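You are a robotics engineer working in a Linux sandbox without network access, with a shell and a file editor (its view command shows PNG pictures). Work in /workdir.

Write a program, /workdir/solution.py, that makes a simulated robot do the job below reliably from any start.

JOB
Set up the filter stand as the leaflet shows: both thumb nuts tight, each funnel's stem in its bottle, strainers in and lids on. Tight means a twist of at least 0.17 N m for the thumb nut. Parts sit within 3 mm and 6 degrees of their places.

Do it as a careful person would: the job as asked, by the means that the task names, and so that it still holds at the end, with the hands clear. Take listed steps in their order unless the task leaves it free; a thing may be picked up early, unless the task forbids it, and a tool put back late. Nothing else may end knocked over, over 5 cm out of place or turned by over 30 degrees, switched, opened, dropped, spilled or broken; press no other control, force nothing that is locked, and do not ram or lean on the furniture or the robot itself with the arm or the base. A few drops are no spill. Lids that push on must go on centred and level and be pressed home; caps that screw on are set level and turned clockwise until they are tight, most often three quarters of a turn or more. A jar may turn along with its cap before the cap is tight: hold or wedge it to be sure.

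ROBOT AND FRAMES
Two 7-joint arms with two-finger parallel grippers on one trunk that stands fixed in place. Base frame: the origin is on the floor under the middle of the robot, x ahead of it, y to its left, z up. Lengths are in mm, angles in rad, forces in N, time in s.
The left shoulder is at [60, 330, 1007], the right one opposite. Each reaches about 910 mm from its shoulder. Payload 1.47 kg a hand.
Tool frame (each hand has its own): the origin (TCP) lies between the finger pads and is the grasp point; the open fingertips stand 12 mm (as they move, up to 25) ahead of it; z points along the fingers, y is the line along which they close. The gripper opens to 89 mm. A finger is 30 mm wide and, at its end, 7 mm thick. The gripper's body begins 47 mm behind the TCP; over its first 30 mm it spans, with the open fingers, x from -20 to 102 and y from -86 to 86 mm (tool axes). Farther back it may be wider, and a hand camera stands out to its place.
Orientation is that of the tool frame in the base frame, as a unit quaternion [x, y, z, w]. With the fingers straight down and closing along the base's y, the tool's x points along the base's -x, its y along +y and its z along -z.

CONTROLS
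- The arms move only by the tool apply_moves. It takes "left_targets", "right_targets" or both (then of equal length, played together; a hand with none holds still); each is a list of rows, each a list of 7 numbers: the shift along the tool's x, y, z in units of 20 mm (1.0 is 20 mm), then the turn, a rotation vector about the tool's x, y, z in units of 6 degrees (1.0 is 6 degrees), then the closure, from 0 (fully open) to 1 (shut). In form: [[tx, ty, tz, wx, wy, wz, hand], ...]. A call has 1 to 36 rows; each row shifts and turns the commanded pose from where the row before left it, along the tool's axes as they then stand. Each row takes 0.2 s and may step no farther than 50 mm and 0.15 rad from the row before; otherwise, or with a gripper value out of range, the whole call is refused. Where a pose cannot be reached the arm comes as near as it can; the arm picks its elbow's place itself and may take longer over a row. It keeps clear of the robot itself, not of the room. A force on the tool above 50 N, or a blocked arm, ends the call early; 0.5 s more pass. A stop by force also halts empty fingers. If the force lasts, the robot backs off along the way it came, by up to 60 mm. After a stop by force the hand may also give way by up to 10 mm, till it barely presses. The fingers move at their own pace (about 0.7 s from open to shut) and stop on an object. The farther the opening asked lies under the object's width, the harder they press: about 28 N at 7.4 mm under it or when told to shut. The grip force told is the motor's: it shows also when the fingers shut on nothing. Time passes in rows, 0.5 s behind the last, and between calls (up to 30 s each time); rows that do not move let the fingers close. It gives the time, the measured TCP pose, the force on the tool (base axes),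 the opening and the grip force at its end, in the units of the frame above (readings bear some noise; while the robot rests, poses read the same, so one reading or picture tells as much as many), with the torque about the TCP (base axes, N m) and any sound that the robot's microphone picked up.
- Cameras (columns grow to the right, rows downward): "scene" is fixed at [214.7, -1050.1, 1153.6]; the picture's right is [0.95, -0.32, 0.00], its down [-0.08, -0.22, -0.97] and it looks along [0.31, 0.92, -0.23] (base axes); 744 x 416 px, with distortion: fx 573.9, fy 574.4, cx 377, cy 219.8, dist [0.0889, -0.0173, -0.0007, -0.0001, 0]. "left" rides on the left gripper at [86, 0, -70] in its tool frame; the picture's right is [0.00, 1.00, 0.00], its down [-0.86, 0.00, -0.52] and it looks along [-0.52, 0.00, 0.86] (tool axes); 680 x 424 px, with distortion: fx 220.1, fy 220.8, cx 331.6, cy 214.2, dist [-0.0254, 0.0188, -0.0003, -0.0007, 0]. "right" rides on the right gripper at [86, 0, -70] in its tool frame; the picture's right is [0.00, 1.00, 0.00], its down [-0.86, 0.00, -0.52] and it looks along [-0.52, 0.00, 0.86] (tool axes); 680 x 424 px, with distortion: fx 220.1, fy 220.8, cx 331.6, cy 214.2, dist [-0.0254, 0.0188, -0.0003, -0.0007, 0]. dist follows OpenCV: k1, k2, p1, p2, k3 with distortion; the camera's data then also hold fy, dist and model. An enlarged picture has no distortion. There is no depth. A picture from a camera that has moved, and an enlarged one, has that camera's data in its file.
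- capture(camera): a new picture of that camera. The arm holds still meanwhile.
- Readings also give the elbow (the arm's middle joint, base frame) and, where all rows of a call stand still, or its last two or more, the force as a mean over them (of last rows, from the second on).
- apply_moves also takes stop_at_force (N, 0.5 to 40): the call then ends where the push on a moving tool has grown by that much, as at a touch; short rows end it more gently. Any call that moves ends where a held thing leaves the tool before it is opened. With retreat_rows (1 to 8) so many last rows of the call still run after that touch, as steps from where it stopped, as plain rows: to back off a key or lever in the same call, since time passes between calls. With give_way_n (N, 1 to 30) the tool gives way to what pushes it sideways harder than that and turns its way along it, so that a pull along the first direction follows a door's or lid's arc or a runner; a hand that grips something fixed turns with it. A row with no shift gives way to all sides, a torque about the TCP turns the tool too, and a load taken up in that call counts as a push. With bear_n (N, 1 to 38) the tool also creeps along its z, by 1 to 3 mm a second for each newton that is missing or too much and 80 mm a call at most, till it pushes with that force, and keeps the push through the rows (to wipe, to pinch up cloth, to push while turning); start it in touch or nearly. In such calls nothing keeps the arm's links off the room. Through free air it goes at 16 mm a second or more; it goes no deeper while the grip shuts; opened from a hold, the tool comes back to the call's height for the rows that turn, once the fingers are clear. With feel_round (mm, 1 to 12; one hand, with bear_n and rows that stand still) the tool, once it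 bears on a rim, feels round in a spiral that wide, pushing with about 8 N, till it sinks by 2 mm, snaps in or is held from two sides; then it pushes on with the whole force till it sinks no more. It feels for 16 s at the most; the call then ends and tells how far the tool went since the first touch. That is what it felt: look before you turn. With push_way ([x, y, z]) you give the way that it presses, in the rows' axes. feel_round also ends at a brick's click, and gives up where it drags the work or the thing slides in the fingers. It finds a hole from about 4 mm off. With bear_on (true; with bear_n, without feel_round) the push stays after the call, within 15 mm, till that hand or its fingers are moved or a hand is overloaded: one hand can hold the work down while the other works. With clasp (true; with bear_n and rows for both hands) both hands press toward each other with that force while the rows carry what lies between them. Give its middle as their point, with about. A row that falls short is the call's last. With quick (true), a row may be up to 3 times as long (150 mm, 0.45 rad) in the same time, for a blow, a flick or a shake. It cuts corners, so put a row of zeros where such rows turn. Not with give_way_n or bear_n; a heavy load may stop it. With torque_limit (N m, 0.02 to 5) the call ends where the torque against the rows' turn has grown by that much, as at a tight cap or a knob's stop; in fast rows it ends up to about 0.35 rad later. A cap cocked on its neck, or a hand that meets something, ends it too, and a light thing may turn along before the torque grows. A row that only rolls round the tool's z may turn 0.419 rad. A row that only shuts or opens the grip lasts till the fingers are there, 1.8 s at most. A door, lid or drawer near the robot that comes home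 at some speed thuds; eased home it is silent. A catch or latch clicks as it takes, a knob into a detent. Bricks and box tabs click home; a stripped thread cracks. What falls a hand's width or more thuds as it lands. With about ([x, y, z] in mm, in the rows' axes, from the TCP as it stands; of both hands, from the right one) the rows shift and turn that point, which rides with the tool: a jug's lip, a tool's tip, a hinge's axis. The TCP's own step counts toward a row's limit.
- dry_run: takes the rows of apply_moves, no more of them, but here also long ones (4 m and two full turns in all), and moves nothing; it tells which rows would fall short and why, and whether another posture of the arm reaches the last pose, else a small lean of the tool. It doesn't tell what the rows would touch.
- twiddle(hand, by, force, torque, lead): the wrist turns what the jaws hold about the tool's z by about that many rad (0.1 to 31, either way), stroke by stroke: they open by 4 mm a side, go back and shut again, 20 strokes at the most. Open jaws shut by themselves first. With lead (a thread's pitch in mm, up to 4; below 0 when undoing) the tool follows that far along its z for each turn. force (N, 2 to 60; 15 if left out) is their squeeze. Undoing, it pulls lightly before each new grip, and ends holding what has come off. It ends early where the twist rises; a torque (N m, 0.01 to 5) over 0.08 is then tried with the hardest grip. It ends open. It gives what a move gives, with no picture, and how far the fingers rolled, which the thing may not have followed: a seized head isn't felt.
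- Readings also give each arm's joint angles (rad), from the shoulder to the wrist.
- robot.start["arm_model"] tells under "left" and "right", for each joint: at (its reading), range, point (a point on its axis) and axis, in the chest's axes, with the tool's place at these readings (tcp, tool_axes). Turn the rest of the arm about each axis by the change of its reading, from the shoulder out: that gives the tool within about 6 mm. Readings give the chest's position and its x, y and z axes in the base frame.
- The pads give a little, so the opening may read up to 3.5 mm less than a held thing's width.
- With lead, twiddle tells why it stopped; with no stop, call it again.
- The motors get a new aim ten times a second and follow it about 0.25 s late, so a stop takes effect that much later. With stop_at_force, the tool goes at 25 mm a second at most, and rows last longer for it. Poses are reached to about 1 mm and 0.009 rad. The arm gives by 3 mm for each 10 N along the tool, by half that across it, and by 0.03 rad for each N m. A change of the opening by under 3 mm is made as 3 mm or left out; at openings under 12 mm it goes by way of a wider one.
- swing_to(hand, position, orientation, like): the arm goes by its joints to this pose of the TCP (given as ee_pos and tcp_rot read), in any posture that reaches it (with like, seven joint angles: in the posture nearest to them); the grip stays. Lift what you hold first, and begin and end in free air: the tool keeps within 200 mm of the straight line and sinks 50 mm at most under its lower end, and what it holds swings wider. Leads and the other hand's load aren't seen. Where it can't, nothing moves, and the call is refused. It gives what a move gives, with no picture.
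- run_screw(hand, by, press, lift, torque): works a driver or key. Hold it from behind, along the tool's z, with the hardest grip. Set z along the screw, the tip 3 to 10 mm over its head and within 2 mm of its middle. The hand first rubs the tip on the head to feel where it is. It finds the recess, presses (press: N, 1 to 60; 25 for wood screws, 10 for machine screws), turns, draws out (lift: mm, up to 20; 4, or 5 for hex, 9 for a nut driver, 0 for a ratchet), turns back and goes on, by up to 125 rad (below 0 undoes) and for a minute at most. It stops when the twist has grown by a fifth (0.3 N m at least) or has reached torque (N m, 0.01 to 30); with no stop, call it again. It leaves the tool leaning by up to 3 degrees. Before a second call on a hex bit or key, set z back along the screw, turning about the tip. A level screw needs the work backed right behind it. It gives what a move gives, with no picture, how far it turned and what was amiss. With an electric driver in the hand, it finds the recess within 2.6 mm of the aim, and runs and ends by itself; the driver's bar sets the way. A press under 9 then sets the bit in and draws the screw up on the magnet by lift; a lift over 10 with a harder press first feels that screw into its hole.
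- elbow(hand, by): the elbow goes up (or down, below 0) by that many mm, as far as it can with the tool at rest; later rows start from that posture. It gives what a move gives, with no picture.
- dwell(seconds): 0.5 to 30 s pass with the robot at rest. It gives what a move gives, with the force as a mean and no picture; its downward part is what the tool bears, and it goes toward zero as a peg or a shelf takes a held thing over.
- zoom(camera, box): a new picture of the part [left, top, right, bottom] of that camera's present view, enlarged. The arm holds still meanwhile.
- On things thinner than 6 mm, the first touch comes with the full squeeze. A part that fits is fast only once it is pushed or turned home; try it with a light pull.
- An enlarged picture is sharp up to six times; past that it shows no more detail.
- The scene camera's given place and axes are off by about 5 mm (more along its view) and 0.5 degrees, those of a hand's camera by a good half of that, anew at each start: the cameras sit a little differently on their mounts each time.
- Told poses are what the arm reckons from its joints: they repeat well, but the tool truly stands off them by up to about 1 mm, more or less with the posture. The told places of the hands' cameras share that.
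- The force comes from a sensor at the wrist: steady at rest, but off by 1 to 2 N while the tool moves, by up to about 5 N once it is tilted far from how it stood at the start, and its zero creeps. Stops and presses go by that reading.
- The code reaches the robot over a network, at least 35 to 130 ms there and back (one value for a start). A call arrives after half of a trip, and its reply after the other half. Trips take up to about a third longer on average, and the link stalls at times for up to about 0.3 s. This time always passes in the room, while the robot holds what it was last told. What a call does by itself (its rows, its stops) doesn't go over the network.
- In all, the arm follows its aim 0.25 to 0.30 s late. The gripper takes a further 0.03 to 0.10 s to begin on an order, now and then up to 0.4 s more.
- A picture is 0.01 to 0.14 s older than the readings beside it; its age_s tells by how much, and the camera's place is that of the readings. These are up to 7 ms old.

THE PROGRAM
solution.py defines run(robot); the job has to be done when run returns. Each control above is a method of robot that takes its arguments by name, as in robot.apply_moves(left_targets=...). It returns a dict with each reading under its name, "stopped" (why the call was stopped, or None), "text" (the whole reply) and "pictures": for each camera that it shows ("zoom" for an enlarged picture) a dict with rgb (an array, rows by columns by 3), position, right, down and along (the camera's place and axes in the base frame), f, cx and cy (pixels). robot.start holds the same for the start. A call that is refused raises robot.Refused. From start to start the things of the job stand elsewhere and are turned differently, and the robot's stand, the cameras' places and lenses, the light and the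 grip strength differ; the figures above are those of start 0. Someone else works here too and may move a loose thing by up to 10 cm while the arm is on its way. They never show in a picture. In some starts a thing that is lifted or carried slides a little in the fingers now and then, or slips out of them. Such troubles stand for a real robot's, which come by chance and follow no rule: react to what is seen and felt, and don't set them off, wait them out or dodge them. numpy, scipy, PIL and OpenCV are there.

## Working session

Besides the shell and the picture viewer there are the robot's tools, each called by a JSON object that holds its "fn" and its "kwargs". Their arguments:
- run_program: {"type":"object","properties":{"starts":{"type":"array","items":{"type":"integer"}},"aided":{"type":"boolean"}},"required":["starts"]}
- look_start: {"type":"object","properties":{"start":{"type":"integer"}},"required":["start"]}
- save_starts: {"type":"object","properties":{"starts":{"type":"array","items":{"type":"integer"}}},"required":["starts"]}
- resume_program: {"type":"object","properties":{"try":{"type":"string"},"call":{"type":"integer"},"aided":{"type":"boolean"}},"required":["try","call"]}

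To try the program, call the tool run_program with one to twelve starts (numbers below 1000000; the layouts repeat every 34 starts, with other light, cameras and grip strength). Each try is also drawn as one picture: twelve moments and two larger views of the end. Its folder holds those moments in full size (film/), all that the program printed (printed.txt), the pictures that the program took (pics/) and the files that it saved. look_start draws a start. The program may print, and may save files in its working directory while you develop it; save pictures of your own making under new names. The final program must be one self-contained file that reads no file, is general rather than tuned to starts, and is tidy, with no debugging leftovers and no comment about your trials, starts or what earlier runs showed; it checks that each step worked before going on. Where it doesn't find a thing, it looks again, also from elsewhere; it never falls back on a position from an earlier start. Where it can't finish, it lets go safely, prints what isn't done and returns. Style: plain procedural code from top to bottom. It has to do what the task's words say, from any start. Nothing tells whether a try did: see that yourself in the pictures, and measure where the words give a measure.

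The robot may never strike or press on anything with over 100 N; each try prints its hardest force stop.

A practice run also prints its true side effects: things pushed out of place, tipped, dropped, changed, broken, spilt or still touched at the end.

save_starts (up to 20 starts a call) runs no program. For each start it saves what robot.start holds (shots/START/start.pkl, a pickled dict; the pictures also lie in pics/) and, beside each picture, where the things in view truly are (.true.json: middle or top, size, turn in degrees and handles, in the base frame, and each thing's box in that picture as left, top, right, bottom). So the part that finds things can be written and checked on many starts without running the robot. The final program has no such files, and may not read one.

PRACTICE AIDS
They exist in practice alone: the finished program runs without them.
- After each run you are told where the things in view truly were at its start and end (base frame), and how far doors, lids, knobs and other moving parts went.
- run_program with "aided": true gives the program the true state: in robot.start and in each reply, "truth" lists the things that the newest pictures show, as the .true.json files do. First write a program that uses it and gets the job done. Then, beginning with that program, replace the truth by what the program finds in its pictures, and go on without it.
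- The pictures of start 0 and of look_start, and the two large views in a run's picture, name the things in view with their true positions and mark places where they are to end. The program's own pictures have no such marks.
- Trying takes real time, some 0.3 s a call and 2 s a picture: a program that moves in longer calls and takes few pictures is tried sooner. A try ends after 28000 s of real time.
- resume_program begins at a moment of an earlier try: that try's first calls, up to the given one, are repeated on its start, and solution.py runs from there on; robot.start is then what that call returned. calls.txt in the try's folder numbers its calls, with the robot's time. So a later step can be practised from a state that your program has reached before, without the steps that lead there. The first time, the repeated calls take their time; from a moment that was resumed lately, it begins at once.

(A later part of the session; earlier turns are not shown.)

```bash
cd /workdir && cat src/40_arm.py src/50_plan.py
```

```text
# ---------------------------------------------------------------- the arms

class Trouble(Exception):
    """A step did not work."""


state = SimpleNamespace()


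def call(control, **arguments):
    reply = getattr(state.robot, control)(**arguments)
    if "left_ee_pos" in reply:
        state.reading = reply
    return reply


def tool_of(hand):
    pose = frame(state.reading[hand + "_ee_pos"])
    pose[:3, :3] = Rotation.from_quat(state.reading[hand + "_tcp_rot"]).as_matrix()
    return pose


def width_of(hand):
    return state.reading[hand + "_gripper_width"]


def force_of(hand):
    return np.array(state.reading[hand + "_force"])


def twist_of(hand):
    return state.reading[hand + "_torque"][2]


def joints_of(hand):
    return np.array(state.reading[hand + "_joint angles"])


def tool_pose(position, heading, tilt=0.0):
    """Fingers down, the camera on the side of the heading, and the fingers leaning that way by tilt."""
    return frame(position, (0, 0, heading)) @ np.diag([1.0, -1.0, -1.0, 1.0]) @ frame(turn=(0, tilt, 0))


def heading_of(tool):
    return np.arctan2(tool[0, 1], -tool[1, 1])


def shoulder(hand):
    return state.chest + state.model[hand]["point"][0]


def bearing(hand, point):
    x, y, _ = point - shoulder(hand)
    return np.arctan2(y, x)


def forward(hand, joints):
    """The tool's pose, the joints' axes and a point on each."""
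    model = state.model[hand]
    axes, points = np.array(model["axis"]), np.array(model["point"])
    turns = Rotation.from_rotvec(axes * (joints - model["at"])[:, None]).as_matrix()
    turn, shift = np.eye(3), state.chest
    for i in range(7):
        own_shift = points[i] - turns[i] @ points[i]
        axes[i], points[i] = turn @ axes[i], turn @ points[i] + shift
        turn, shift = turn @ turns[i], shift + turn @ own_shift
    pose = np.eye(4)
    pose[:3, :3], pose[:3, 3] = turn @ np.array(model["tool_axes"]).T, turn @ model["tcp"] + shift
    return pose, axes, points


def follow(hand, joints, goal, rounds=2, twist=None):
    """Joint angles for a pose by least change, as the arm finds them, or with the upper arm rolled to twist."""
    for _ in range(rounds):
        pose, axes, points = forward(hand, joints)
        effect = np.vstack([np.cross(axes, pose[:3, 3] - points).T / 300, axes.T])
        error = np.r_[(goal[:3, 3] - pose[:3, 3]) / 300, turn_of(goal @ inverse(pose))]
        if twist is not None:
            effect, error = np.vstack([effect, np.eye(7)[2]]), np.r_[error, twist - joints[2]]
        step = effect.T @ np.linalg.solve(effect @ effect.T + 1e-4 * np.eye(len(error)), error)
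        joints = joints + step / max(1.0, abs(step).max() / 0.4)
    return joints


def twist_for(hand, joints):
    """The upper arm's roll that keeps the elbow up, and the left one off the side wall."""
    return -np.clip(joints[1], -0.5, 0.5) if hand == "left" else 0.0


def elbow_of(hand, joints):
    return forward(hand, joints)[2][3]


def posture(hand, goal):
    """The wanted joint angles at a pose."""
    mirror = -1 if hand == "left" else 1
    azimuth = bearing(hand, goal[:3, 3])
    seed = np.array([mirror * azimuth, 0.4, 0, 1.5, 0, 1.0, -mirror * wrap(heading_of(goal) - azimuth)])
    level = follow(hand, seed, goal, 10, twist=0.0)
    return follow(hand, level, goal, 3, twist=twist_for(hand, level))


def in_range(hand, joints):
    low, high = np.array(state.model[hand]["range"]).T
    return ((joints > low + 0.1) & (joints < high - 0.1)).all()


def comfortable(hand, joints, goal):
    """Whether these joint angles reach the pose well inside their ranges and away from singular postures."""
    return (norm(forward(hand, joints)[0][:3, 3] - goal[:3, 3]) < 3 and 0.47 < joints[3] < 2.9 and joints[5] > 0.17
            and in_range(hand, joints))


def stretch(hand, tool):
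    """How far the wrist is from the shoulder; the arm spans 635 at the most."""
    way = tool[:3, 3] - 247 * tool[:3, 2] - shoulder(hand)
    along = way @ tool[:3, 2]
    return np.hypot(along, norm(way - along * tool[:3, 2]) - 76)


def within_reach(hand, tool, limit=625.0):
    """The pose, drawn level toward the shoulder as far as the arm's length asks."""
    for _ in range(4):
        azimuth = bearing(hand, tool[:3, 3])
        excess = max(0.0, stretch(hand, tool) - limit)
        tool = shifted(tool, -excess * np.array([np.cos(azimuth), np.sin(azimuth), 0]))
    return tool


def between(hand, start, goal, step=40.0, turn=0.14, wrist=None):
    """Poses from start to goal; the wrist rolls the way that its range allows."""
    azimuths = [bearing(hand, pose[:3, 3]) for pose in (start, goal)]
    first = wrap(heading_of(start) - azimuths[0])
    if wrist is not None:
        first = wrist + wrap(first - wrist)
    headings = [azimuths[0] + first, azimuths[1] + wrap(heading_of(goal) - azimuths[1])]
    if abs(wrap(headings[1] - headings[0])) < 0.2:
        headings[1] = headings[0] + wrap(headings[1] - headings[0])
    leans = [inverse(tool_pose(pose[:3, 3], heading)) @ pose for pose, heading in zip((start, goal), headings)]
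    change, roll = turn_of(inverse(leans[0]) @ leans[1]), headings[1] - headings[0]
    shift = goal[:3, 3] - start[:3, 3]
    count = int(np.ceil(max(norm(shift) / step, np.hypot(roll, norm(change)) / turn, 1)))
    return [tool_pose(start[:3, 3] + t * shift, headings[0] + t * roll) @ leans[0] @ frame(turn=t * change)
            for t in np.arange(1, count + 1) / count]


def rows_for(start, poses, closure):
    steps = [inverse(a) @ b for a, b in zip([start] + poses, poses)]
    return [[*map(float, step[:3, 3] / 20), *map(float, turn_of(step) / (6 * DEG)), closure] for step in steps]


def steps_to(start, goal, step):
    """Poses along the straight line from start to the position of goal."""
    shift = (goal - start)[:3, 3]
    count = int(np.ceil(norm(shift) / step - 0.01))
    return [shifted(start, shift * (i + 1) / count) for i in range(count)]


def drive(hand, poses, **options):
    """Moves through the poses; tells why the move was stopped, or None.

    Rows go on from the commanded pose, of which state.aim keeps track.
    """
    rows = rows_for(state.aim[hand], poses, state.closure[hand])
    size = int(np.ceil(len(rows) / np.ceil(len(rows) / 36)))
    for i in range(0, len(rows), size):
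        stopped = call("apply_moves", **{hand + "_targets": rows[i:i + size]}, **options)["stopped"]
        if stopped:
            break
    off = inverse(poses[-1]) @ tool_of(hand)
    share = 1.0 if stopped or norm(off[:3, 3]) > 7 else 0.0 if options else 0.4
    state.aim[hand] = poses[-1] @ frame(share * off[:3, 3], share * turn_of(off))
    part = state.held[hand]
    if part and width_of(hand) < GRIPS[part.kind][0] - 5.5:
        part.pose, state.held[hand] = tool_of(hand) @ part.in_hand, None
        raise Trouble(f"the {part.kind} is out of the fingers")
    return stopped


def glide(hand, poses, **options):
    """Moves through poses at which nothing should be met."""
    if drive(hand, poses + poses[-1:], **options) or norm(force_of(hand)) > 14:
        raise Trouble(f"the {hand} hand met something")
    if norm((tool_of(hand) - poses[-1])[:3, 3]) > 15:
        raise Trouble(f"the {hand} hand did not get there")


def slide(hand, goal, step=30.0, **options):
    """Moves straight to a pose near by."""
    glide(hand, between(hand, state.aim[hand], goal, step, 0.1), **options)


def settle(hand, goal, point=(0, 0, 15), tolerance=0.5):
    """Moves to a pose near by and corrects until a point that rides with the tool is right above its place."""
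    for _ in range(3):
        slide(hand, goal)
        if norm((carry(goal, point) - carry(tool_of(hand), point))[:2]) < tolerance:
            break


def closure_for(width):
    return float(np.clip(1 - width / 88.8, 0, 1))


def set_opening(hand, *widths):
    """Takes the fingers through these openings, a row for each."""
    state.closure[hand] = closure_for(widths[-1])
    call("apply_moves", **{hand + "_targets": [[0.0] * 6 + [closure_for(width)] for width in widths]})


def swivel(hand):
    """Swings the elbow to its wanted place, in steps so short that the tool stays where it is."""
    tool, joints = tool_of(hand), joints_of(hand)
    place = dict(position=state.reading[hand + "_ee_pos"], orientation=state.reading[hand + "_tcp_rot"])
    wanted = twist_for(hand, follow(hand, joints, tool, 8, twist=0.0))
    for count in range(1, 6):
        stops = [follow(hand, joints, tool, 8, twist) for twist in np.linspace(joints[2], wanted, count + 1)]
        if all(norm((forward(hand, (a + b) / 2)[0] - tool)[:3, 3]) < 8 for a, b in zip(stops, stops[1:])):
            break
    for stop in itertools.takewhile(lambda angles: in_range(hand, angles), stops[1:]):
        try:
            call("swing_to", hand=hand, like=[float(angle) for angle in stop], **place)
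        except state.robot.Refused:
            break
    state.aim[hand] = tool_of(hand)


# ---------------------------------------------------------------- keeping clear of things

def thing(kind, pose):
    return SimpleNamespace(kind=kind, pose=pose, home=pose, placed=False, failed=[])


def box_points(low, high, spacing):
    axes = [np.linspace(a, b, int(np.ceil((b - a) / spacing)) + 1) for a, b in zip(low, high)]
    points = np.stack(np.meshgrid(*axes), axis=-1).reshape(-1, 3)
    return points[((points == low) | (points == high)).any(axis=1)]


def hand_points(width):
    return points_of_hand(round(width))


@functools.cache
def points_of_hand(width):
    return np.vstack([box_points(low, high, 8 if high[2] > -30 else 14) for low, high in hand_boxes(width)])


@functools.cache
def part_points(kind):
    points = []
    for body in SHAPES[kind]:
        for z in np.linspace(body.z[0], body.z[-1], int((body.z[-1] - body.z[0]) / 12) + 2) if body.solid else ():
            a, b = np.interp(z, body.z, body.a), np.interp(z, body.z, body.b)
            angle = np.arange(12) * np.pi / 6
            points.append(np.c_[a * np.cos(angle), a * np.sin(angle), z + 0 * angle] if body.round
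                          else box_points(np.array([-a, -b, z]), np.array([a, b, z]), 12))
    return np.vstack(points)


def gap_to(item, points):
    """The least distance from the points to a thing, its holes taken as filled."""
    x, y, z = carry(inverse(item.pose), points).T
    gap = np.inf
    for body in SHAPES[item.kind]:
        if body.solid:
            a, b = np.interp(z, body.z, body.a), np.interp(z, body.z, body.b)
            side = np.hypot(x, y) - a if body.round else np.maximum(abs(x) - a, abs(y) - b)
            beyond = np.maximum(body.z[0] - z, z - body.z[-1])
            gaps = np.where((side > 0) & (beyond > 0), np.hypot(side, beyond), np.maximum(side, beyond))
            gap = min(gap, gaps.min())
    return gap


def clearance(points, items):
    low, high = points.min(axis=0) - 140, points.max(axis=0) + 140
    near = [item for item in items if ((item.pose[:2, 3] > low[:2]) & (item.pose[:2, 3] < high[:2])).all()]
    points = points[points[:, 2] < TABLE + 260]
    return min([gap_to(item, points) for item in near if len(points)] + [100.0])


def wall_y():
    """The side wall, taken to stand as close beside the parts as it can."""
    return max([485.0] + [part.home[1, 3] + 100 for part in state.things])


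def room_clearance(points, near):
    """The gap to the side wall and to the leaflet, which leans back from behind the parts."""
    leaflet = max([near[0] + 45] + [part.home[0, 3] + 45 for part in state.things])
    return min(wall_y() - points[:, 1].max(), (leaflet + 0.45 * (points[:, 2] - TABLE) - points[:, 0]).min())


def route(hand, goal):
    """The lowest way to a pose that keeps the hand and its load above the things between: up, over and down."""
    start, held = state.aim[hand], state.held[hand]
    points = np.vstack([hand_points(width)[::3] for width in (width_of(hand), 88.8 * (1 - state.closure[hand]))])
    if held:
        points = np.vstack([hand_points(width_of(hand))[::3], carry(held.in_hand, part_points(held.kind))])
    items = [item for item in state.things if item is not held]
    wrist = joints_of(hand)[6] * (1 if hand == "left" else -1)
    ends = [clearance(carry(pose, points), items) for pose in (start, goal)]
    drop = max(pose[2, 3] - carry(pose, points)[:, 2].min() for pose in (start, goal))
    short = norm(goal[:2, 3] - start[:2, 3]) < 30 and norm(turn_of(inverse(start) @ goal)) < 0.3
    floor = min(start[2, 3], goal[2, 3]) if short else TABLE + (120 if state.surveyed else 230) + drop
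    limit = max(628, stretch(hand, start), stretch(hand, goal))
    best = None
    for height in floor + np.arange(0, 200, 15):
        tops = [within_reach(hand, shifted(pose, max(0, height - pose[2, 3]) * UP), limit) for pose in (start, goal)]
        up, down = steps_to(start, tops[0], 30), steps_to(tops[1], goal, 30)
        over = [within_reach(hand, pose, limit) for pose in between(hand, tops[0], tops[1], 30, wrist=wrist)]
        legs = (up, min(16, ends[0] - 2)), (over, min(16, min(ends) - 2) if short else 20), (down, min(16, ends[1] - 2))
        margin = min(clearance(carry(pose, points), items) - needed for poses, needed in legs for pose in poses)
        if best is None or margin > best[0] + 1:
            best = margin, up, over, down
        if margin >= 0:
            break
    if best[0] < -10:
        raise Trouble(f"no clear way for the {hand} hand")
    return best[1:]


def good_for(hand, poses):
    """Through how many of the poses the elbow stays near its wanted place and off the wall."""
    joints = joints_of(hand)
    for i, pose in enumerate(poses):
        joints = follow(hand, joints, pose)
        slack = 0.75 if i < len(poses) - 1 else 0.35 if hand == "left" else 0.55
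        if (elbow_of(hand, joints)[1] > wall_y() - 145 or abs(joints[2] - twist_for(hand, joints)) > slack
                or not in_range(hand, joints)):
            return i
    return len(poses)


def travel(hand, goal):
    """Takes a hand to a pose in free air, with the other hand out of the way; sets the elbow right on the way."""
    other = HANDS[1 - HANDS.index(hand)]
    if state.busy == other:
        park(other)
    state.busy = hand
    up, over, down = route(hand, goal)
    poses, done, earliest = up + over + down, 0, len(up)
    while done < len(poses):
        stop = done + good_for(hand, poses[done:])
        pause = stop < len(poses) and earliest <= len(up + over)
        stop = np.clip(stop, earliest, len(up + over)) if pause else len(poses)
        if stop > done:
            glide(hand, poses[done:stop])
        if pause:
            swivel(hand)
        done, earliest = stop, stop + 2


def park(hand):
    travel(hand, tool_pose((480, 300, 1400), 0, 70 * DEG) if hand == "left" else tool_pose((420, -470, 1100), 0))
    state.busy = None


# ---------------------------------------------------------------- choosing a grip

# The width across the grip, and the height of the fingertips on the part.
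GRIPS = {"bottle": (48, 38), "post": (14, 108), "bridge": (58, 1.5), "nut": (24, 1.5), "funnel": (54, 69.5),
         "strainer": (54, 41.8), "lid": (14, 13.5)}

# How far a part goes down from where it enters until it sits.
ENTRY = {"bottle": 6, "post": 18, "bridge": 23.5, "nut": 11.5, "funnel": 68, "strainer": 40, "lid": 6}

# The thread's pitch, and half of the turn that the hand gives a nut in one stroke.
PITCH, STROKE = 1.25, 45 * DEG


def grip_on(kind, pose, heading, tilt, along=0.0):
    """The tool's pose when it holds a part that stands at this pose; heading is in the part's frame."""
    width, tips = GRIPS[kind]
    edge = -7.0 * min(1.0, tilt / (25 * DEG)) * (kind != "bridge")
    crossing = (along, 0, tips + (edge + 15) * np.sin(tilt))
    return pose @ tool_pose(crossing, heading, tilt) @ frame((-edge, 0, -tip_reach(width)))


def rise_over(kind):
    """How far the hand goes up from its grip until the fingertips are level with the part's top."""
    return height_of(kind) - GRIPS[kind][1]


def draw_out(part):
    """How far a part has to go straight up to be free of what it stands in."""
    foot = part.pose[None, :3, 3] + UP
    holders = [item for item in state.things if item is not part and gap_to(item, foot) < 3]
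    return max([0] + [item.pose[2, 3] + height_of(item.kind) - part.pose[2, 3] for item in holders]) + 18


def grip_cost(hand, tool, tilt, opening, lift, items):
    """How awkward it is to work at this pose and up to lift above it; inf where it can't be done."""
    swing = abs(wrap(heading_of(tool) - bearing(hand, tool[:3, 3])))
    reach = max(stretch(hand, tool), stretch(hand, shifted(tool, lift * UP)))
    if swing > (150 if tilt == 0 else 85) * DEG or reach > 633:
        return np.inf
    points = carry(tool, hand_points(opening))
    gap = clearance(np.vstack([points, points[points[:, 2] < tool[2, 3] + 70] + 25 * UP]), items)
    room = room_clearance(points, tool[:3, 3])
    if gap < 0.5 or room < -15:
        return np.inf
    blind = clearance(carry(tool, np.linspace((86, 0, -70), (20, 0, 10), 8)), items) < 12
    return (20 / (gap + 1) + max(0, 25 - room) / 8 + max(0, reach - 600) / 15 + (swing / (150 * DEG)) ** 2 * 0.7
            + blind)


def grip_options(hand, part, goal, tilt, along):
    """The least awkward grips on a part where it stands, and those at its goal, each as (cost, tool pose)."""
    kind, width = part.kind, GRIPS[part.kind][0]
    items = [item for item in state.things if item is not part]
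    around = [item for item in items if not (item.kind == "bridge" and item.placed)]
    picks, places = [], []
    for heading in np.arange(0, 360, {"post": 90, "bridge": 180, "nut": 30}.get(kind, 15)) * DEG:
        tool = grip_on(kind, part.pose, heading, tilt, along * np.cos(heading))
        lift = max(draw_out(part), rise_over(kind) + 8)
        picks.append((grip_cost(hand, tool, tilt, width + 16, lift, items), tool))
        tool = grip_on(kind, goal, heading, tilt, along * np.cos(heading))
        places.append((grip_cost(hand, tool, tilt, width + 9, ENTRY[kind] + 6, around), tool))
    if kind == "nut":
        middle = bearing(hand, goal[:3, 3]) - yaw_of(goal)
        tools = [grip_on(kind, goal, middle + side * STROKE, tilt) for side in (1, 0, -1)]
        places = [(max(grip_cost(hand, tool, tilt, width + 9, ENTRY[kind] + 6, around) for tool in tools), tools[0])]
    return [sorted(grips, key=lambda grip: grip[0])[:4] for grips in (picks, places)]


def choose_grip(part, goal):
    """The hand, the tool's pose at the part and that at its goal with which the part is best moved."""
    best = (np.inf,)
    alongs = (0, -20, 20, -40, 40) if part.kind == "bridge" else (0,)
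    for tilt, along, hand in itertools.product(np.arange(0, 60, 8) * DEG, alongs, HANDS):
        extra = tilt / (12 * DEG) + abs(along) / 20 + part.failed.count((hand, tilt, along)) * 3
        if extra < best[0]:
            picks, places = ([grip for grip in grips if grip[0] < np.inf
                              and comfortable(hand, posture(hand, grip[1]), grip[1])][:1]
                             for grips in grip_options(hand, part, goal, tilt, along))
            if picks and places and picks[0][0] + places[0][0] + extra < best[0]:
                best = picks[0][0] + places[0][0] + extra, (hand, tilt, along), picks[0][1], places[0][1]
    if best[0] == np.inf:
        raise Trouble(f"no grip reaches the {part.kind} and its place")
    return best[1:]
```

```bash
cd /workdir && cat src/60_look.py src/65_find.py src/70_survey.py
```

```text
# ---------------------------------------------------------------- looking

def hand_view(hand, picture):
    view = make_view(picture, state.correction[hand], width=width_of(hand))
    view.hand, view.tool = hand, view.told @ inverse(state.mount[hand])
    return view


def zoom(hand, box):
    return hand_view(hand, call("zoom", camera=hand, box=[int(value) for value in box])["pictures"]["zoom"])


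def close_up(hand, points, margin=8.0):
    """An enlarged picture that takes in the points."""
    lens = state.lens[hand]
    lens.pose = tool_of(hand) @ state.mount[hand] @ state.correction[hand]
    pixels, depth = project(lens, points)
    size = np.array(lens.rgb.shape[1::-1], float)
    pixels = np.clip(pixels[depth > 10] if (depth > 10).any() else size[None] / 2, 0, size)
    border = margin * lens.fx / max(depth.min(), 80)
    half = size * np.clip(((np.ptp(pixels, axis=0) / 2 + border) / size).max(), 1 / 11, 0.5)
    middle = np.clip((pixels.min(axis=0) + pixels.max(axis=0)) / 2, half, size - half)
    return zoom(hand, (*(middle - half), *(middle + half)))


def look_at(hand, kind, pose, margin=8.0):
    return close_up(hand, carry(pose, part_points(kind)), margin)


def calibrate(hand):
    """Finds how the hand's camera truly sits from its view of the open fingers; tells whether they showed well."""
    state.correction[hand] = np.eye(4)
    edges = FINGER_EDGES.reshape(-1, 3)
    views = [close_up(hand, carry(tool_of(hand), edges * (1, side, 1)), 6) for side in (-1, 1)]
    tool, camera = views[0].tool, views[0].told
    for view in views:
        view.tool = None
    seen, score, _ = fit("fingers", tool, views, free(4, 4, 9, 0, 0.5, 0.5, camera), pivot=carry(tool, (0, 0, 10)),
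                         spacing=0.7)
    state.correction[hand] = inverse(camera) @ tool @ inverse(seen) @ camera
    return score > 0.6

# ---------------------------------------------------------------- finding the parts

# The plan of the table: the x and y of its corner, its cells' size, and its columns (along x) and rows.
CORNER, CELL, CELLS = np.array([270.0, -520.0]), 1.5, (420, 770)

# Colours as (green / the table's green, red / green, blue / green).
COLOURS = {"base": (0.5, 0.8, 1.22), "rack": (0.8, 1.2, 0.76), "bridge": (1.15, 1.0, 0.98), "lid": (0.32, 2.8, 0.98),
           "bottle": (0.44, 1.42, 0.66), "funnel": (0.62, 0.95, 1.0), "strainer": (0.32, 0.96, 1.02),
           "nut": (0.38, 1.0, 1.0)}

# The heights above the table at which a part may stand, the height and radii of its ring, and where its colour is.
RINGS = {"lid": ((0,), 9.5, (27,), 18), "bottle": ((0,), 92, (10.5,), 15), "funnel": ((0, 10), 82, (27, 24.6), 9),
         "strainer": ((0, 38), 51, (27, 23.3), 9), "nut": ((26, 0), 13, (12.2,), 8),
         "bridge": ((0, 5, 10), 12, (24,), 27)}


def tint_of(view):
    """The picture's log colours against the table's, and a fourth channel that is 0 where the gripper is."""
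    if view.tint is None:
        pixels = view.rgb[::6, ::6].reshape(-1, 3).astype(np.float32) + 3
        light = pixels.mean(axis=1)
        table = (np.ptp(pixels, axis=1) < 0.22 * light) & (light > np.percentile(light, 35))
        tint = np.log((view.rgb.astype(np.float32) + 3) / np.median(pixels[table] if table.any() else pixels, axis=0))
        rows, columns = np.mgrid[4:tint.shape[0]:8, 4:tint.shape[1]:8]
        rays = np.stack([(columns - view.cx) / view.fx, (rows - view.cy) / view.fy, np.ones(rows.shape)], axis=-1)
        clear = in_sight(view, carry(view.pose, 400 * rays.reshape(-1, 3))) | (rows.ravel() < 8)
        clear = cv2.resize(clear.reshape(rows.shape).astype(np.float32), tint.shape[1::-1]) > 0.99
        view.tint = np.dstack([tint, clear]).astype(np.float32)
    return view.tint


def from_above(views, z):
    """The level at height z as the pictures show it: its mean colour, and the edges on which they agree."""
    colour, edges = np.zeros((*CELLS[::-1], 3), np.float32), np.zeros(CELLS[::-1], np.complex64)
    count = np.zeros(CELLS[::-1], np.float32)
    level = np.array([[CELL, 0, CORNER[0]], [0, CELL, CORNER[1]], [0, 0, z], [0, 0, 1]])
    for view in views:
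        lens = np.array([[view.fx, 0, view.cx], [0, view.fy, view.cy], [0, 0, 1]])
        plan = cv2.warpPerspective(tint_of(view), lens @ inverse(view.pose)[:3] @ level, CELLS,
                                   flags=cv2.INTER_LINEAR | cv2.WARP_INVERSE_MAP)
        seen = cv2.erode((plan[..., 3] > 0.99).astype(np.uint8), np.ones((3, 3)))
        left, top, width, height = cv2.boundingRect(seen)
        if width and height:
            part = np.s_[top:top + height, left:left + width]
            plan, seen = plan[part][..., :3], seen[part]
            slope = cv2.Scharr(plan, cv2.CV_32F, 1, 0) + 1j * cv2.Scharr(plan, cv2.CV_32F, 0, 1)
            doubled = (slope ** 2).sum(axis=2)
            edges[part] += seen * doubled / (abs(doubled) + 2.0)
            colour[part] += seen[..., None] * plan
            count[part] += seen
    return colour / np.maximum(count, 1)[..., None], edges / (count + 0.3)


def likeness(kind, colour):
    """From 0 to 1, how near log colours are to a part's own."""
    red, green, blue = np.moveaxis(colour, -1, 0)
    off = (np.stack([green, red - green, blue - green], axis=-1) - np.log(COLOURS[kind]).astype(np.float32))
    return np.exp(-0.5 * norm(off / np.float32((0.3, 0.3 if kind == "lid" else 0.11, 0.15))) ** 2)


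def along_ring(image, radius, edges=False):
    """For each cell, the mean of a plan along a ring round it, or how well its edges follow that ring."""
    steps = np.arange(-int(radius / CELL) - 3, int(radius / CELL) + 4) * CELL
    spot = steps[None] + 1j * steps[:, None]
    ring = np.exp(-0.5 * (abs(spot) - radius) ** 2)
    ring /= ring.sum()
    if not edges:
        return cv2.filter2D(image, -1, ring)
    ring = ring * np.exp(2j * np.angle(spot))
    return cv2.filter2D(image.real.copy(), -1, ring.real) + cv2.filter2D(image.imag.copy(), -1, ring.imag)


def ring_spots(kind, views):
    """Poses at which the pictures show a part's ring in its colour, the clearest first."""
    feet, height, radii, tinted = RINGS[kind]
    spots = []
    for foot in feet:
        colour, edges = from_above(views, TABLE + foot + height)
        score = (np.mean([along_ring(edges, radius, edges=True) for radius in radii], axis=0)
                 * np.sqrt(np.maximum(along_ring(likeness(kind, colour), tinted), 0)))
        if kind in ("funnel", "strainer"):
            score *= 1 - along_ring(likeness("rack", colour), 25.5)
        for row, column in zip(*np.nonzero((score == ndimage.maximum_filter(score, 15)) & (score > 0.08))):
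            spots.append((score[row, column], upright(*(CORNER + CELL * np.array([column, row])), TABLE + foot)))
    return sorted(spots, key=lambda spot: -spot[0])


def patch_spots(kind, views):
    """Poses that the large patches of a part's colour give, the largest first."""
    colour, _ = from_above(views, TABLE + height_of(kind))
    mask = cv2.morphologyEx((likeness(kind, colour) > 0.35).astype(np.uint8), cv2.MORPH_OPEN, np.ones((5, 5)))
    full = 4 * SHAPES[kind][0].a[0] * SHAPES[kind][0].b[0] / CELL ** 2
    spots = []
    for contour in cv2.findContours(mask, cv2.RETR_EXTERNAL, cv2.CHAIN_APPROX_SIMPLE)[0]:
        middle, (length, width), angle = cv2.minAreaRect(contour)
        if length * width > 0.45 * full:
            yaw = (angle + 90 * (length < width)) * DEG
            spots.append((min(length * width / full, 1), upright(*(CORNER + CELL * np.array(middle)), TABLE, yaw)))
    return sorted(spots, key=lambda spot: -spot[0])


def bridge_spots(views):
    """Poses that pairs of rings give which lie as far apart as the bridge's holes."""
    spots = []
    for (first, a), (second, b) in itertools.combinations(ring_spots("bridge", views)[:30], 2):
        x, y, z = (a - b)[:3, 3]
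        if abs(np.hypot(x, y) - 2 * BOTTLE_X) < 5 and abs(z) < 6:
            spots.append((np.sqrt(first * second), upright(*(a + b)[:3, 3] / 2, np.arctan2(y, x))))
    return sorted(spots, key=lambda spot: -spot[0])


def best_views(kind, pose, views, count=3):
    """The pictures that show a part at this pose most nearly whole and from above."""
    points = carry(pose, part_points(kind))
    ranks = [in_sight(view, points).mean() - norm((view.pose - pose)[:2, 3]) / 2000 for view in views]
    return [views[i] for i in np.argsort(ranks)[::-1][:count] if ranks[i] > 0.4]


def find(kind, views, count, known):
    """Up to so many parts of a kind that the pictures show apart from the known things, the surest first."""
    if kind in ("base", "rack"):
        spots, freedom = patch_spots(kind, views), free(25, 25, yaw=6)
    elif kind == "bridge":
        spots, freedom = bridge_spots(views), None
    else:
        spots, freedom = ring_spots(kind, views), free(3, 3)
    solid = [item for item in known if item.kind not in ("rack", "block")]
    for rack in (item for item in known if item.kind == "rack" and kind in ("funnel", "strainer")):
        spots = [(clearness, pose) for clearness, pose in spots
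                 if (gap_to(rack, pose[None, :3, 3] * (1, 1, 0) + (TABLE + 40) * UP) < 0) == (pose[2, 3] > TABLE)]
    found, tried = [], []
    for clearness, pose in spots:
        top = carry(pose, [(0, 0, height_of(kind))])
        taken = any(gap_to(item, top * (1, 1, 0) + item.pose[2, 3] * UP + 0.9 * height_of(item.kind) * UP) < 5
                    for item in solid)
        again = any(norm((pose - other)[:3, 3]) < 8 for other in tried)
        if taken or again or len(tried) >= count + 4 or (found and clearness < 0.3 * spots[0][0]):
            continue
        tried.append(pose)
        ways = free(4, 4, 6, 18, 5, 3, pose) if freedom is None else freedom
        pose, score, _ = fit(kind, pose, best_views(kind, pose, views), ways, solid, spacing=3.0)
        if score > SURE[kind]:
            found.append((score * np.sqrt(clearness), thing(kind, pose)))
    parts = []
    for _, part in sorted(found, key=lambda pair: -pair[0]):
        if all(norm((part.pose - other.pose)[:2, 3]) > 22 for other in parts):
            parts.append(part)
    return parts[:count]


def find_posts(nuts, views):
    """The block and its posts, which stand in a row beside the two nuts."""
    x, y, _ = (nuts[0].pose - nuts[-1].pose)[:3, 3] if nuts else (0, 0, 0)
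    options = []
    for yaw in np.arctan2(y, x) + np.array([0, np.pi]) if abs(np.hypot(x, y) - 60) < 5 else ():
        block = upright(*(nuts[0].pose + nuts[1].pose)[:2, 3] / 2, TABLE, yaw) @ frame((0, 25, 0))
        for nut in nuts:
            nut.pose = upright(*nut.pose[:3, 3], yaw)
        poses = [block @ frame((side * 30, 22, 6)) for side in (-1, 1)]
        fits = [fit("post", pose, best_views("post", pose, views), free(2, 2), spacing=3.0) for pose in poses]
        posts = [thing("post", pose) for pose, score, _ in fits if score > SURE["post"]]
        options.append((sum(score for _, score, _ in fits), [thing("block", block)] + posts))
    return max(options, key=lambda option: option[0])[1] if options else []


# The share of its outline that has to lie on edges for a part to count as seen.
SURE = {"base": 0.25, "rack": 0.2, "bridge": 0.22, "lid": 0.25, "bottle": 0.22, "funnel": 0.15, "strainer": 0.15,
        "nut": 0.28, "post": 0.2}

# ---------------------------------------------------------------- looking over the table

LOOKOUTS = (("left", 420, 100), ("left", 630, 120), ("left", 630, 320), ("left", 420, 320),
            ("right", 420, -130), ("right", 630, -90), ("right", 630, -310), ("right", 420, -330))
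COUNTS = {"base": 1, "rack": 1, "bridge": 1, "lid": 2, "bottle": 2, "strainer": 2, "funnel": 2, "nut": 2, "post": 2}


def look_down(hand, x, y, again=False):
    """Two pictures of the table under a lookout; looking again, from a little aside."""
    spot = np.array([x + 50 * again, y - 40 * again, 1060.0])
    state.closure[hand] = 0.0
    travel(hand, tool_pose(spot, 0.5 * bearing(hand, spot), 28 * DEG))
    if hand not in state.calibrated and calibrate(hand):
        state.calibrated.add(hand)
    return [zoom(hand, (170, top, 510, top + 212)) for top in (10, 110)]


def survey():
    """Finds the stand's parts and what holds them."""
    views = []
    for again in (False, True):
        for lookout in LOOKOUTS:
            views += look_down(*lookout, again)
        for view in views:
            view.pose = view.told @ state.correction[view.hand]
        things = []
        for kind in COUNTS:
            nuts = [item for item in things if item.kind == "nut"]
            things += find_posts(nuts, views) if kind == "post" else find(kind, views, COUNTS[kind], things)
        missing = [kind for kind in COUNTS if sum(item.kind == kind for item in things) < COUNTS[kind]]
        if not missing and len(state.calibrated) == 2:
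            break
    if set(missing) - {"rack"}:
        raise Trouble("not found: " + ", ".join(missing))
    state.things, state.surveyed = things, True


def search_for(part):
    """Finds a part that is not where it was: first from the lookouts near that place, then from all."""
    known = [item for item in state.things if item is not part]
    if part.kind == "post":
        raise Trouble("lost")
    lookouts = sorted(LOOKOUTS, key=lambda lookout: norm(lookout[1:] - part.pose[:2, 3] + (80, 0)))
    views = []
    for again, (number, lookout) in itertools.product((False, True), enumerate(lookouts)):
        views += look_down(*lookout, again)
        found = find(part.kind, views, 1, known) if number % 2 else None
        if found:
            part.pose = found[0].pose
            return
    raise Trouble(f"the {part.kind} is not found")
```

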